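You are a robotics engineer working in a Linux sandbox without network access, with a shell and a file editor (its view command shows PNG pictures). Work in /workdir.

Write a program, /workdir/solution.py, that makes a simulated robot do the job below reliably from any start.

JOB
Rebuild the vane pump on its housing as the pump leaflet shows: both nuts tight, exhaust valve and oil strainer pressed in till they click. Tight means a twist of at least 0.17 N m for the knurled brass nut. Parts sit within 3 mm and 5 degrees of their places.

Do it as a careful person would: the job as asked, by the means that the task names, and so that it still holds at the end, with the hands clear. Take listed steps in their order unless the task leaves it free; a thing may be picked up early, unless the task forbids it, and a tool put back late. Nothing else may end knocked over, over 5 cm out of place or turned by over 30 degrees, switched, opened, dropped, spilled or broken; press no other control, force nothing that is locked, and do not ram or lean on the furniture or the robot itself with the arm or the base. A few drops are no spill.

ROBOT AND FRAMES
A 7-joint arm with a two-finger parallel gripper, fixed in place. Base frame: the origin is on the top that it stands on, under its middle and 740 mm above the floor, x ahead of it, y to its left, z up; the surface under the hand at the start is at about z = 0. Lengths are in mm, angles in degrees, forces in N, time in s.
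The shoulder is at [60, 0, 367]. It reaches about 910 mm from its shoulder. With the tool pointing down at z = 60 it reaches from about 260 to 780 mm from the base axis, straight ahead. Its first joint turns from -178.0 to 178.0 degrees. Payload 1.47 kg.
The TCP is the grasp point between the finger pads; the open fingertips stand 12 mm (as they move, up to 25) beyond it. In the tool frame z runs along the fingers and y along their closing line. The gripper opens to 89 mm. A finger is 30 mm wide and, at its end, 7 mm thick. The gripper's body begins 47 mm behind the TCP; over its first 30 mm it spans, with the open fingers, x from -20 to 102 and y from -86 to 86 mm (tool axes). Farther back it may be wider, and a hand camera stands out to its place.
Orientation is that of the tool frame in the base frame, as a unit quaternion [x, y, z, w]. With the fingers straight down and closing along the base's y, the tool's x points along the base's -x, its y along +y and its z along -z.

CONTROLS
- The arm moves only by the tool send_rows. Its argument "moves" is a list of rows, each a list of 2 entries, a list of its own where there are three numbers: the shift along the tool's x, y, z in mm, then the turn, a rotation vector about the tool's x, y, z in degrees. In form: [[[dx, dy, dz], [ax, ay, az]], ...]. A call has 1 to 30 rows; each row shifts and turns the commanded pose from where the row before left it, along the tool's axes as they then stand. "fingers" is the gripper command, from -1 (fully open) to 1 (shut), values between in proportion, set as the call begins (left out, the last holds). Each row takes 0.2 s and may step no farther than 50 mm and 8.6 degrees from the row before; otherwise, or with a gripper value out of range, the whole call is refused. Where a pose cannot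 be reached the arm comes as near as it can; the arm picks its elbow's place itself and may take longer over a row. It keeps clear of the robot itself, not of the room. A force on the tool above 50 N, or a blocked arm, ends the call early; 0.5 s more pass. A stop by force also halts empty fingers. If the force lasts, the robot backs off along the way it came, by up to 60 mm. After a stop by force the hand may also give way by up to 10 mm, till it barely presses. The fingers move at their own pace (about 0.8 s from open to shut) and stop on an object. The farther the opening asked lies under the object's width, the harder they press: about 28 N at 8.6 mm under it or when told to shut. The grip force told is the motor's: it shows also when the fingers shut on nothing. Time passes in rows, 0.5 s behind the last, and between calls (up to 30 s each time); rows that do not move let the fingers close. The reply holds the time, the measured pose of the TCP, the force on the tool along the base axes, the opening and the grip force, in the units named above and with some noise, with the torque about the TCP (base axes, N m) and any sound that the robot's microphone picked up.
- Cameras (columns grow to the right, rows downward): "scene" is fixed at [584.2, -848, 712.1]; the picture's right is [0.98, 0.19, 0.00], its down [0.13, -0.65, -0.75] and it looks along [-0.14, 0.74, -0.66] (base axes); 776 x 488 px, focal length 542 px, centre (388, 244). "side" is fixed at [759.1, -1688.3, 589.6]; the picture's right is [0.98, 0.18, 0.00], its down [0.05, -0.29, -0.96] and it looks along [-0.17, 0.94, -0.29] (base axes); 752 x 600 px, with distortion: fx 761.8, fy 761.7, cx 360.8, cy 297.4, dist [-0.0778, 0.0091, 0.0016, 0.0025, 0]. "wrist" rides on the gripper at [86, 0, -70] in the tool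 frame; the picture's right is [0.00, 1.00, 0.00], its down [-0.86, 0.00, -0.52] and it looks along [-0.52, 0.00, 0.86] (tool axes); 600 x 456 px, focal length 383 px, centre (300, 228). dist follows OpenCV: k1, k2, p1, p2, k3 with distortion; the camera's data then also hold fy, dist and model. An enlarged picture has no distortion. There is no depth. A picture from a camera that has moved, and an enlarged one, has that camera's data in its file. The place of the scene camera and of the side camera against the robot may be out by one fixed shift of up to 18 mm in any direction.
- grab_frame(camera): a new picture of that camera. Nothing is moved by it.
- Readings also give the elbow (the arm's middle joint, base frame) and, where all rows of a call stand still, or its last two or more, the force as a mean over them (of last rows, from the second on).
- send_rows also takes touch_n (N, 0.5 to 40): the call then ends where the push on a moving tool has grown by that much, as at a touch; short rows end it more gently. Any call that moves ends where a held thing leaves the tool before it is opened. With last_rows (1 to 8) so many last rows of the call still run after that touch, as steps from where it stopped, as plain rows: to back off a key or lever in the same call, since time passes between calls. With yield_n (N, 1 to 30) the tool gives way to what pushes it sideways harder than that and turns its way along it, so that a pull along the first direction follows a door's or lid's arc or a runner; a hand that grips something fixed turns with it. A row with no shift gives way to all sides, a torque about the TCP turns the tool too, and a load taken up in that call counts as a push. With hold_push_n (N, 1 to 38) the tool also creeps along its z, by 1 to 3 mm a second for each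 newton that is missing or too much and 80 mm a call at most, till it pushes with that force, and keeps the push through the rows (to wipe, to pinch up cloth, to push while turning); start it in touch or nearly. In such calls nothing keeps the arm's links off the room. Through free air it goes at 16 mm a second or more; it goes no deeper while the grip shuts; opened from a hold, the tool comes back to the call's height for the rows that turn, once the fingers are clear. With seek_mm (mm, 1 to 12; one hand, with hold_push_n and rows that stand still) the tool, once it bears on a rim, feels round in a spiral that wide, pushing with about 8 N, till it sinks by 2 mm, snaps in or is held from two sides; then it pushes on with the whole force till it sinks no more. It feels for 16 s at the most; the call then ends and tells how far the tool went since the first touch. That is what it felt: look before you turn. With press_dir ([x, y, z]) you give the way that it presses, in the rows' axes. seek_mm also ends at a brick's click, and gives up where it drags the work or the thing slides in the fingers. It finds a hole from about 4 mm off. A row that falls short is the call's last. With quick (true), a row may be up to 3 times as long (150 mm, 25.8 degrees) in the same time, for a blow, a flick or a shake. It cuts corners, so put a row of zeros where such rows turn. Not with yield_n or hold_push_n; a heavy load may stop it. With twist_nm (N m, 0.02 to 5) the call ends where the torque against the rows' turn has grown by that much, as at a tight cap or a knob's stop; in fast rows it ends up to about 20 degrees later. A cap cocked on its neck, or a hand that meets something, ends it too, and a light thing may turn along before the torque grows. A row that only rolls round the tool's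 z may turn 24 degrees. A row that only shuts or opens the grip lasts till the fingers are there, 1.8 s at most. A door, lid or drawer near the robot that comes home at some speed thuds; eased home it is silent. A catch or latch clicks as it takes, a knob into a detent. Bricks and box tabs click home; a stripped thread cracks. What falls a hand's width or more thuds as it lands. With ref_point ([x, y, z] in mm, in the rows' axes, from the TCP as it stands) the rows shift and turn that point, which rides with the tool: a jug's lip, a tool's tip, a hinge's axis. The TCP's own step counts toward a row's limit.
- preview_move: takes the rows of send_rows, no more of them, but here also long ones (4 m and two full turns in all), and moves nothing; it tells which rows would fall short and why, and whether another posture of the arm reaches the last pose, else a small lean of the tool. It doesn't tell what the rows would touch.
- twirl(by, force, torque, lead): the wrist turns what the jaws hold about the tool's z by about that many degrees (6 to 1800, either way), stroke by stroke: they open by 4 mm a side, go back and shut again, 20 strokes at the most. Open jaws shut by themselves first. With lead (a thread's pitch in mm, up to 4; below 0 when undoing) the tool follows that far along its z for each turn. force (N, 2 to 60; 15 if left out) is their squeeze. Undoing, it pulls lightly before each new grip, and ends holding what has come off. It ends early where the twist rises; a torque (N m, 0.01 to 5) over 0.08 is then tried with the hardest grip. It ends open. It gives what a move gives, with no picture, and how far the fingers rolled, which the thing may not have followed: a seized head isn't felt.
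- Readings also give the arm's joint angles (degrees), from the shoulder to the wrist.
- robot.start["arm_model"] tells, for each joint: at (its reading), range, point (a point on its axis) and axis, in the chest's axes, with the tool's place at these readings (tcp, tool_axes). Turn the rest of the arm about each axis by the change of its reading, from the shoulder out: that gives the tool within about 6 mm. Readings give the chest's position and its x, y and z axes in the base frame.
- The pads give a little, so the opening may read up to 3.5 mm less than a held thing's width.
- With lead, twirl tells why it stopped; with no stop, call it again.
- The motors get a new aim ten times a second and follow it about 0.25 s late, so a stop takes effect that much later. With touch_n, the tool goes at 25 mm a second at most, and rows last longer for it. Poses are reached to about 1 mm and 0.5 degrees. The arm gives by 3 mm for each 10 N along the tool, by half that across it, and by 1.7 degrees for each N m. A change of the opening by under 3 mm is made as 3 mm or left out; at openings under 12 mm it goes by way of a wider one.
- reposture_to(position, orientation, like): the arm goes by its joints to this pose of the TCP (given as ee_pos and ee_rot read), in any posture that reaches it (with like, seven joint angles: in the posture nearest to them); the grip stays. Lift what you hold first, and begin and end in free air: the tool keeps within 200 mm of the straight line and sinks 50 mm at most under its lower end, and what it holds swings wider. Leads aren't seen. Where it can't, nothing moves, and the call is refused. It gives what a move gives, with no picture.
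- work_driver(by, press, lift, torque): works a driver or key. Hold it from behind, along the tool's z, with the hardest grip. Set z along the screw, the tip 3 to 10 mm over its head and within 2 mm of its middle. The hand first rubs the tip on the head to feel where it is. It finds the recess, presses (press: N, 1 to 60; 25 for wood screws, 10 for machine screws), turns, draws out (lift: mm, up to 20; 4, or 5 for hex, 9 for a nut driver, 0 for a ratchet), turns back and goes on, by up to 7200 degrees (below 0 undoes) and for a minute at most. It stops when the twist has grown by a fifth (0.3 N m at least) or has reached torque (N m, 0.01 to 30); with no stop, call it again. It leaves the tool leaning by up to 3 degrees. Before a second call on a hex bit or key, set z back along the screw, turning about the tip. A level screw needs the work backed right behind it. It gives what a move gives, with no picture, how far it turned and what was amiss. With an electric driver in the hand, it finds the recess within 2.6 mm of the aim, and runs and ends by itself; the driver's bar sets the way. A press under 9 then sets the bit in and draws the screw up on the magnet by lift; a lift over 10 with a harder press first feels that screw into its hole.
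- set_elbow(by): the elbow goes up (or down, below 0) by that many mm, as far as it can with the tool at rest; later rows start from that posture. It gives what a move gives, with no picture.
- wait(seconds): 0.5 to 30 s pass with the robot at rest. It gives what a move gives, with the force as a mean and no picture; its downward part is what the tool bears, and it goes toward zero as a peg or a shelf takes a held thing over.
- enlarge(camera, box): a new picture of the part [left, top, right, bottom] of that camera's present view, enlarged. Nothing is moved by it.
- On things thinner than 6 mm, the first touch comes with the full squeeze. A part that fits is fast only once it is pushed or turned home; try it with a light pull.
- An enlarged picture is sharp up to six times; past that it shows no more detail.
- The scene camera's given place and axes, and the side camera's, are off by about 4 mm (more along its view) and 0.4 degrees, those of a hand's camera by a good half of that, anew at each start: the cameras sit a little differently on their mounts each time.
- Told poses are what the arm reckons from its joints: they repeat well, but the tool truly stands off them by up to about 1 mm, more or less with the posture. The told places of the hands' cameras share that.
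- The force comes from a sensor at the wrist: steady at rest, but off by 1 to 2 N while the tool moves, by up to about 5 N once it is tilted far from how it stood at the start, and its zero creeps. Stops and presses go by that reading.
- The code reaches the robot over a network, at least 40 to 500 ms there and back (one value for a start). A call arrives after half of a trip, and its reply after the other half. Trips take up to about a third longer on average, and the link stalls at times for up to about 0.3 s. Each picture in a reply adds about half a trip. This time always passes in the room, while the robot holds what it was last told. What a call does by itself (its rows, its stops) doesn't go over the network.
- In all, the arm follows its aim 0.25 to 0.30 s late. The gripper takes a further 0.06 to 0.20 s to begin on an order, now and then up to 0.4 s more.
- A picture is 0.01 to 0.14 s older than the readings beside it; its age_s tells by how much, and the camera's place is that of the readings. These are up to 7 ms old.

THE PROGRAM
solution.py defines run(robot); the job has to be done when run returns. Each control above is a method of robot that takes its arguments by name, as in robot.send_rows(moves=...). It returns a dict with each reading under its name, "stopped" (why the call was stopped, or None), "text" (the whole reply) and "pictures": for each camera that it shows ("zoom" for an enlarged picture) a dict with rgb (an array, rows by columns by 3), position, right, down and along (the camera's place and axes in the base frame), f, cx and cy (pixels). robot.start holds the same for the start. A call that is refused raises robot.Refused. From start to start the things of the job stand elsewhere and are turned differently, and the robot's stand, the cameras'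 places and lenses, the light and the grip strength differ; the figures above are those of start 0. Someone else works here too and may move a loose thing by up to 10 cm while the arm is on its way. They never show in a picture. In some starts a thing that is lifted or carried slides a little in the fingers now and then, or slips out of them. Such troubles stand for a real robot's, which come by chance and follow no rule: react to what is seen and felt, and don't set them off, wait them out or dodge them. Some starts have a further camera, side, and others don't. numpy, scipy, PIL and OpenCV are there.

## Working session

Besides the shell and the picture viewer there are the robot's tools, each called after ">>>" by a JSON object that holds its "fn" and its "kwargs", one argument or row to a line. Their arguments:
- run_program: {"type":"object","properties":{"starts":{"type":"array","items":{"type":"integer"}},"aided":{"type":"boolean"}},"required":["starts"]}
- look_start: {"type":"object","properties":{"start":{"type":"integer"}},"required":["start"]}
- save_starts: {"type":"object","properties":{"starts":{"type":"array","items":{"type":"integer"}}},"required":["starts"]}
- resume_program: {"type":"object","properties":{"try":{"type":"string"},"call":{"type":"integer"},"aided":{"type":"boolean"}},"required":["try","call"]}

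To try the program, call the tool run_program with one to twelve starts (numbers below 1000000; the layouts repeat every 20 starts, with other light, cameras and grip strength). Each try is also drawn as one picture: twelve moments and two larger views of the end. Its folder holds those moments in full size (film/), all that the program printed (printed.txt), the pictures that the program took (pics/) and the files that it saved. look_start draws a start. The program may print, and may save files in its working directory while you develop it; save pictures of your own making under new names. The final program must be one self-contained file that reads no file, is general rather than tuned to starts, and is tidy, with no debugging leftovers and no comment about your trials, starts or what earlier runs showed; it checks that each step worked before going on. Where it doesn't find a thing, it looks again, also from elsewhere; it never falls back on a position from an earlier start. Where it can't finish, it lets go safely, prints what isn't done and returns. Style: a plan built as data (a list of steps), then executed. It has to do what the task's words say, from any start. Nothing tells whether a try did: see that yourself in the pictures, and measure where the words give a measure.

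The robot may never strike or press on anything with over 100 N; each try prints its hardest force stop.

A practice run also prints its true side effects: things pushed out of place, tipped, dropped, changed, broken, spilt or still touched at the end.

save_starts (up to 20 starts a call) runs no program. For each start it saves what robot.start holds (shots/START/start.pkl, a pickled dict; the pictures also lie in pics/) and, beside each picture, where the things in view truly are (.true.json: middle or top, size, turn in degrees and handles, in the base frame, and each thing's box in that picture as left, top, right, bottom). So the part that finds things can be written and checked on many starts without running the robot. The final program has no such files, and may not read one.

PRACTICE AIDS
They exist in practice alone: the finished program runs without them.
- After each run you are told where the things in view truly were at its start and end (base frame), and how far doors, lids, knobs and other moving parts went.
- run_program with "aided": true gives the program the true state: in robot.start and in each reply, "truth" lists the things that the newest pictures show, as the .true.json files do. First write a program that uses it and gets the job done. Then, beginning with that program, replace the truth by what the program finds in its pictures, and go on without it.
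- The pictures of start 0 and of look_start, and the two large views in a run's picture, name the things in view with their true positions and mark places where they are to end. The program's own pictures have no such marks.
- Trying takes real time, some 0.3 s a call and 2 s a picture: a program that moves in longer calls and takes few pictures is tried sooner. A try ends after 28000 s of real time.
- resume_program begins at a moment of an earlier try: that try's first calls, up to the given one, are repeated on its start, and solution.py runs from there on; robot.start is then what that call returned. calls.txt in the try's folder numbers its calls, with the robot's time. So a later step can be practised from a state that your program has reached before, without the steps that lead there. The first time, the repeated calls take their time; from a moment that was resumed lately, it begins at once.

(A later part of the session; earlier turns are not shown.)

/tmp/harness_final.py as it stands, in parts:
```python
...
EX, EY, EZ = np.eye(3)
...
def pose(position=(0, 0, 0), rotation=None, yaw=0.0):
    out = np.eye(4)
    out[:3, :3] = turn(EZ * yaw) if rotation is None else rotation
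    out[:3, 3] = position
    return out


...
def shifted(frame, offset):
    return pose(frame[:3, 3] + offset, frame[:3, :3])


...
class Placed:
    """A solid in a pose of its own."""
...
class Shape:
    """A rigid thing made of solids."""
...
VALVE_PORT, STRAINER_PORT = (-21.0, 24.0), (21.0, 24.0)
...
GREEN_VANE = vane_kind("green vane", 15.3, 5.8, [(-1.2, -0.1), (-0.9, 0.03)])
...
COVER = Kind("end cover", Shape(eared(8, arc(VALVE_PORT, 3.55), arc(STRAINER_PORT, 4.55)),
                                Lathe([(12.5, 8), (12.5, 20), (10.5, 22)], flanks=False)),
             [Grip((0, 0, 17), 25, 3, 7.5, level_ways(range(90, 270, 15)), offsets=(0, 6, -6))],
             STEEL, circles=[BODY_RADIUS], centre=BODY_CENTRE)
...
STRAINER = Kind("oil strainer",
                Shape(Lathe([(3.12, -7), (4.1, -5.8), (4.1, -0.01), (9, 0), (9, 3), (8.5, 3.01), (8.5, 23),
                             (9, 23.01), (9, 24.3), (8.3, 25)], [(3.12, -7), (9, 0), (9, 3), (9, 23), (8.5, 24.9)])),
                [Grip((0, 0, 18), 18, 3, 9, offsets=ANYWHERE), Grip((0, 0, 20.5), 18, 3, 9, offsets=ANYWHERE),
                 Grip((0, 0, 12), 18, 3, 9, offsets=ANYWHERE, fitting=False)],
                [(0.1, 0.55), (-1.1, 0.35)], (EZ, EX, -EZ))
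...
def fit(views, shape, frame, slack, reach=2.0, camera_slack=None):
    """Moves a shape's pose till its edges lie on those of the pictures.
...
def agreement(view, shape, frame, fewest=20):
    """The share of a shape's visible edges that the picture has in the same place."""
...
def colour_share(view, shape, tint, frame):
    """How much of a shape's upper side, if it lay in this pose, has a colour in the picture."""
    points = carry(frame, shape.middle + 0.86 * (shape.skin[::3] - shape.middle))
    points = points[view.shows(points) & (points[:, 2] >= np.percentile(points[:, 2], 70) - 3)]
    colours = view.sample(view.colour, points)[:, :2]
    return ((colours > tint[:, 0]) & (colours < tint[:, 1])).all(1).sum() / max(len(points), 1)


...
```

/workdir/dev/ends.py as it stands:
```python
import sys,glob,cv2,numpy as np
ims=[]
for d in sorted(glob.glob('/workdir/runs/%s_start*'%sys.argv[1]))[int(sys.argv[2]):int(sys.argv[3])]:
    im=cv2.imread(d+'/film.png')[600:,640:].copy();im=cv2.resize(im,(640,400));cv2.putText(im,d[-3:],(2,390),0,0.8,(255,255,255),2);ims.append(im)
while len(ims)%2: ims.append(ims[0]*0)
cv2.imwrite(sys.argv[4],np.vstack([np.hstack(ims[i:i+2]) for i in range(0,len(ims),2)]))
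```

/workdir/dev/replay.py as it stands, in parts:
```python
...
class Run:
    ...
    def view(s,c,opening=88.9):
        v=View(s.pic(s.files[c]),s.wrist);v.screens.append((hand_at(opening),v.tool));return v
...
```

```bash
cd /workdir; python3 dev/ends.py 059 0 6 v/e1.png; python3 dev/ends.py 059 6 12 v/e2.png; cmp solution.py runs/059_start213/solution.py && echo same
```

```text
same
```

View /workdir/v/e1.png

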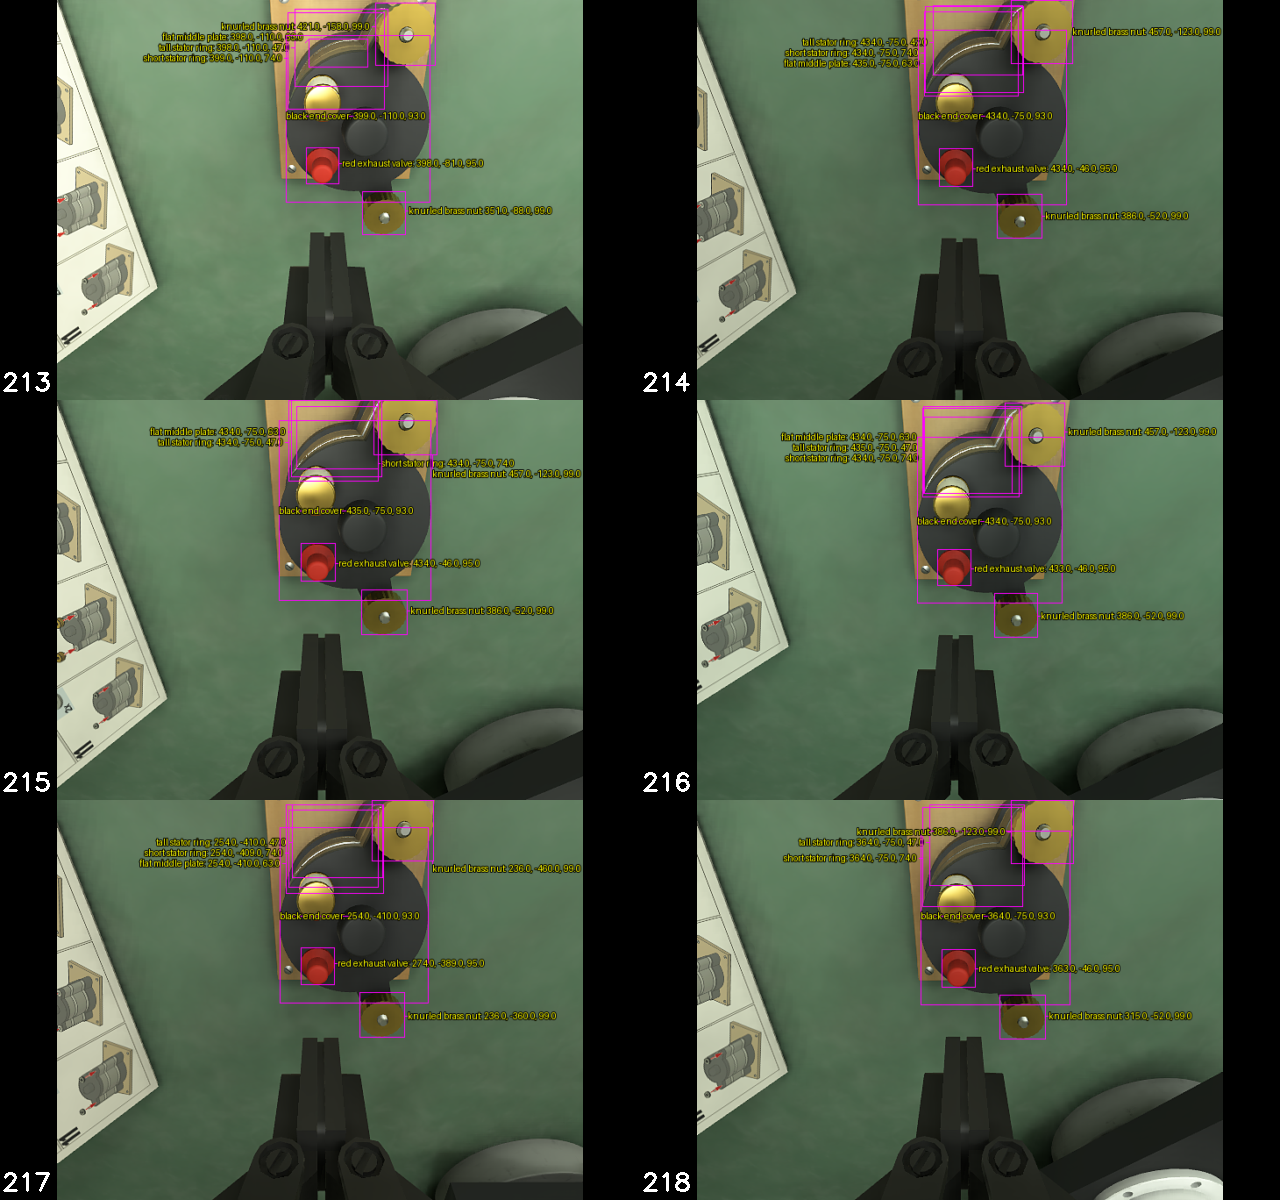

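View /workdir/v/e2.png

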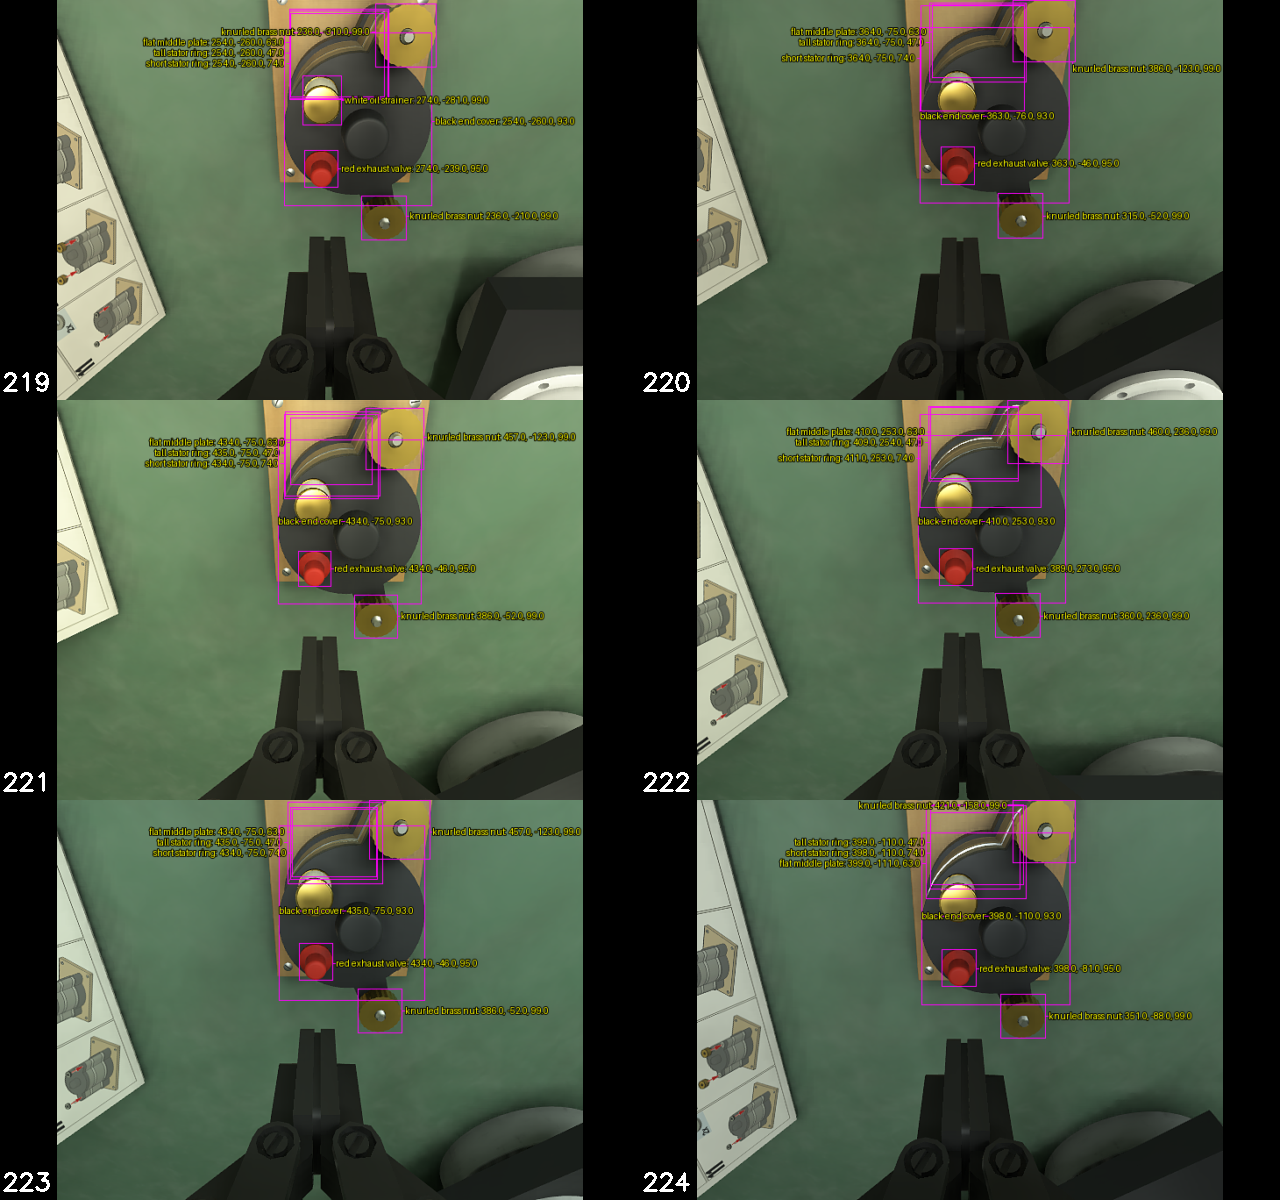

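```bash
cd /workdir && cat > /tmp/t_end.py <<'E'
exec(open('/workdir/dev/replay.py').read())
import sys
from multiprocessing import Pool
def one(n):
    R=Run('059_start%d'%n);out=[]
    seat=R.pump@pose((*STRAINER_PORT,90))
    v=R.view(R.calls[-1],0)
    top=Shape(Placed(COVER.shape.solids[0],pose((0,0,82))),Placed(COVER.shape.solids[1],pose((0,0,82))))
    pump=fit([v],top,R.pump,(.7,.7,.3,0,0,.2),1.8);seat=pump@pose((*STRAINER_PORT,90))
    for c in R.calls[::-1][:14]:
        v=R.view(c,0)
        pump=fit([v],top,R.pump,(.7,.7,.3,0,0,.2),1.8)
        if agreement(v,top,pump)<.45: continue
        seat=pump@pose((*STRAINER_PORT,90))
        qs=[agreement(v,STRAINER.shape,fit([v],STRAINER.shape,shifted(seat,EZ*h),(.3,.3,.1,0,0,0),1)) for h in (0,2,4.2)]
        if max(qs)>.5: out.append((c,np.round(qs,2).tolist()))
    return n,out[:2]
if __name__=='__main__':
    for r in Pool(4).map(one,range(213,225)): print(*r)
    R=Run('059_start219');ims=[]
    for c in R.calls:
        v=R.view(c,13);qs=[]
        for x in (-19.9,19.9):
            f=R.pump@pose((x,0,66));qs.append(colour_share(v,GREEN_VANE.crown,GREEN_VANE.tint,f))
        if min(qs)>.5 and c>200: print(c,qs);ims.append(v.rgb[:,:,::-1])
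    cv2.imwrite('/workdir/v/m.png',np.hstack([cv2.resize(i,(500,380)) for i in ims[:3]]))
E
python3 /tmp/t_end.py
```

```text
213 [(517, [0.84, 0.72, 0.53])]
214 [(556, [0.74, 0.75, 0.56]), (535, [0.84, 0.73, 0.61])]
215 [(539, [0.89, 0.86, 0.54]), (532, [0.58, 0.58, 0.38])]
216 [(496, [0.64, 0.64, 0.41])]
217 [(536, [0.59, 0.64, 0.47])]
218 [(526, [0.91, 0.87, 0.55])]
219 [(582, [0.55, 0.61, 0.38])]
220 [(648, [0.62, 0.64, 0.52]), (623, [0.84, 0.75, 0.48])]
221 [(517, [0.6, 0.56, 0.44])]
222 [(586, [0.7, 0.62, 0.53]), (561, [0.84, 0.74, 0.5])]
223 [(491, [0.82, 0.64, 0.57]), (465, [0.84, 0.63, 0.54])]
224 [(570, [0.69, 0.65, 0.36])]
348 [np.float64(1.0), np.float64(1.0)]
```

View /workdir/v/m.png

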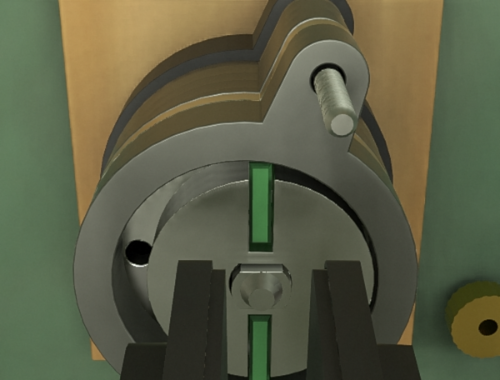

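```bash
cd /workdir && cmp solution.py /tmp/solution_057.py && wc -l solution.py && sed -n 1,28p solution.py && grep -nE "note\(|open\(|pickle|truth|/tmp|/workdir|trial|debug|TODO|layout|print\(" solution.py; grep -nE "^\s*#" solution.py
```

```text
2593 solution.py
"""Rebuilds the vane pump on its housing.

Lengths are in mm, angles in degrees, forces in N. A pose is a 4 x 4 matrix.
"""
import re
from collections import Counter
from contextlib import suppress
from copy import copy
from dataclasses import dataclass
from functools import lru_cache, partial
from itertools import islice, product
from typing import Callable

import cv2
import numpy as np
from scipy import ndimage
from scipy.spatial import ConvexHull
from scipy.spatial.distance import cdist
from scipy.spatial.transform import Rotation

# ---------------------------------------------------------------- geometry

EX, EY, EZ = np.eye(3)


def unit(v):
    return v / (np.linalg.norm(v, axis=-1, keepdims=True) + 1e-12)

2546:                print(f"Trying again: {trouble}.")
2582:        print(f"Giving up: {trouble}.")
2593:    print(f"Not done: {', '.join(step.kind.name for step in left)}." if left else "The pump is rebuilt.")
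21:# ---------------------------------------------------------------- geometry
88:# ---------------------------------------------------------------- solids
296:# ---------------------------------------------------------------- the pump and its parts
297:# The pump's frame stands on the bench under the shaft, with the studs on its -y side.
298:# A part's frame is upright when the part is assembled.
495:# ---------------------------------------------------------------- the robot's body
690:# ---------------------------------------------------------------- pictures
814:# ---------------------------------------------------------------- fitting shapes to pictures
978:# ---------------------------------------------------------------- moving the arm
1228:# ---------------------------------------------------------------- finding the parts
1722:# ---------------------------------------------------------------- choosing a grasp
1956:# ---------------------------------------------------------------- handling the parts
2252:# ---------------------------------------------------------------- fitting the parts
2551:# ---------------------------------------------------------------- the plan
```

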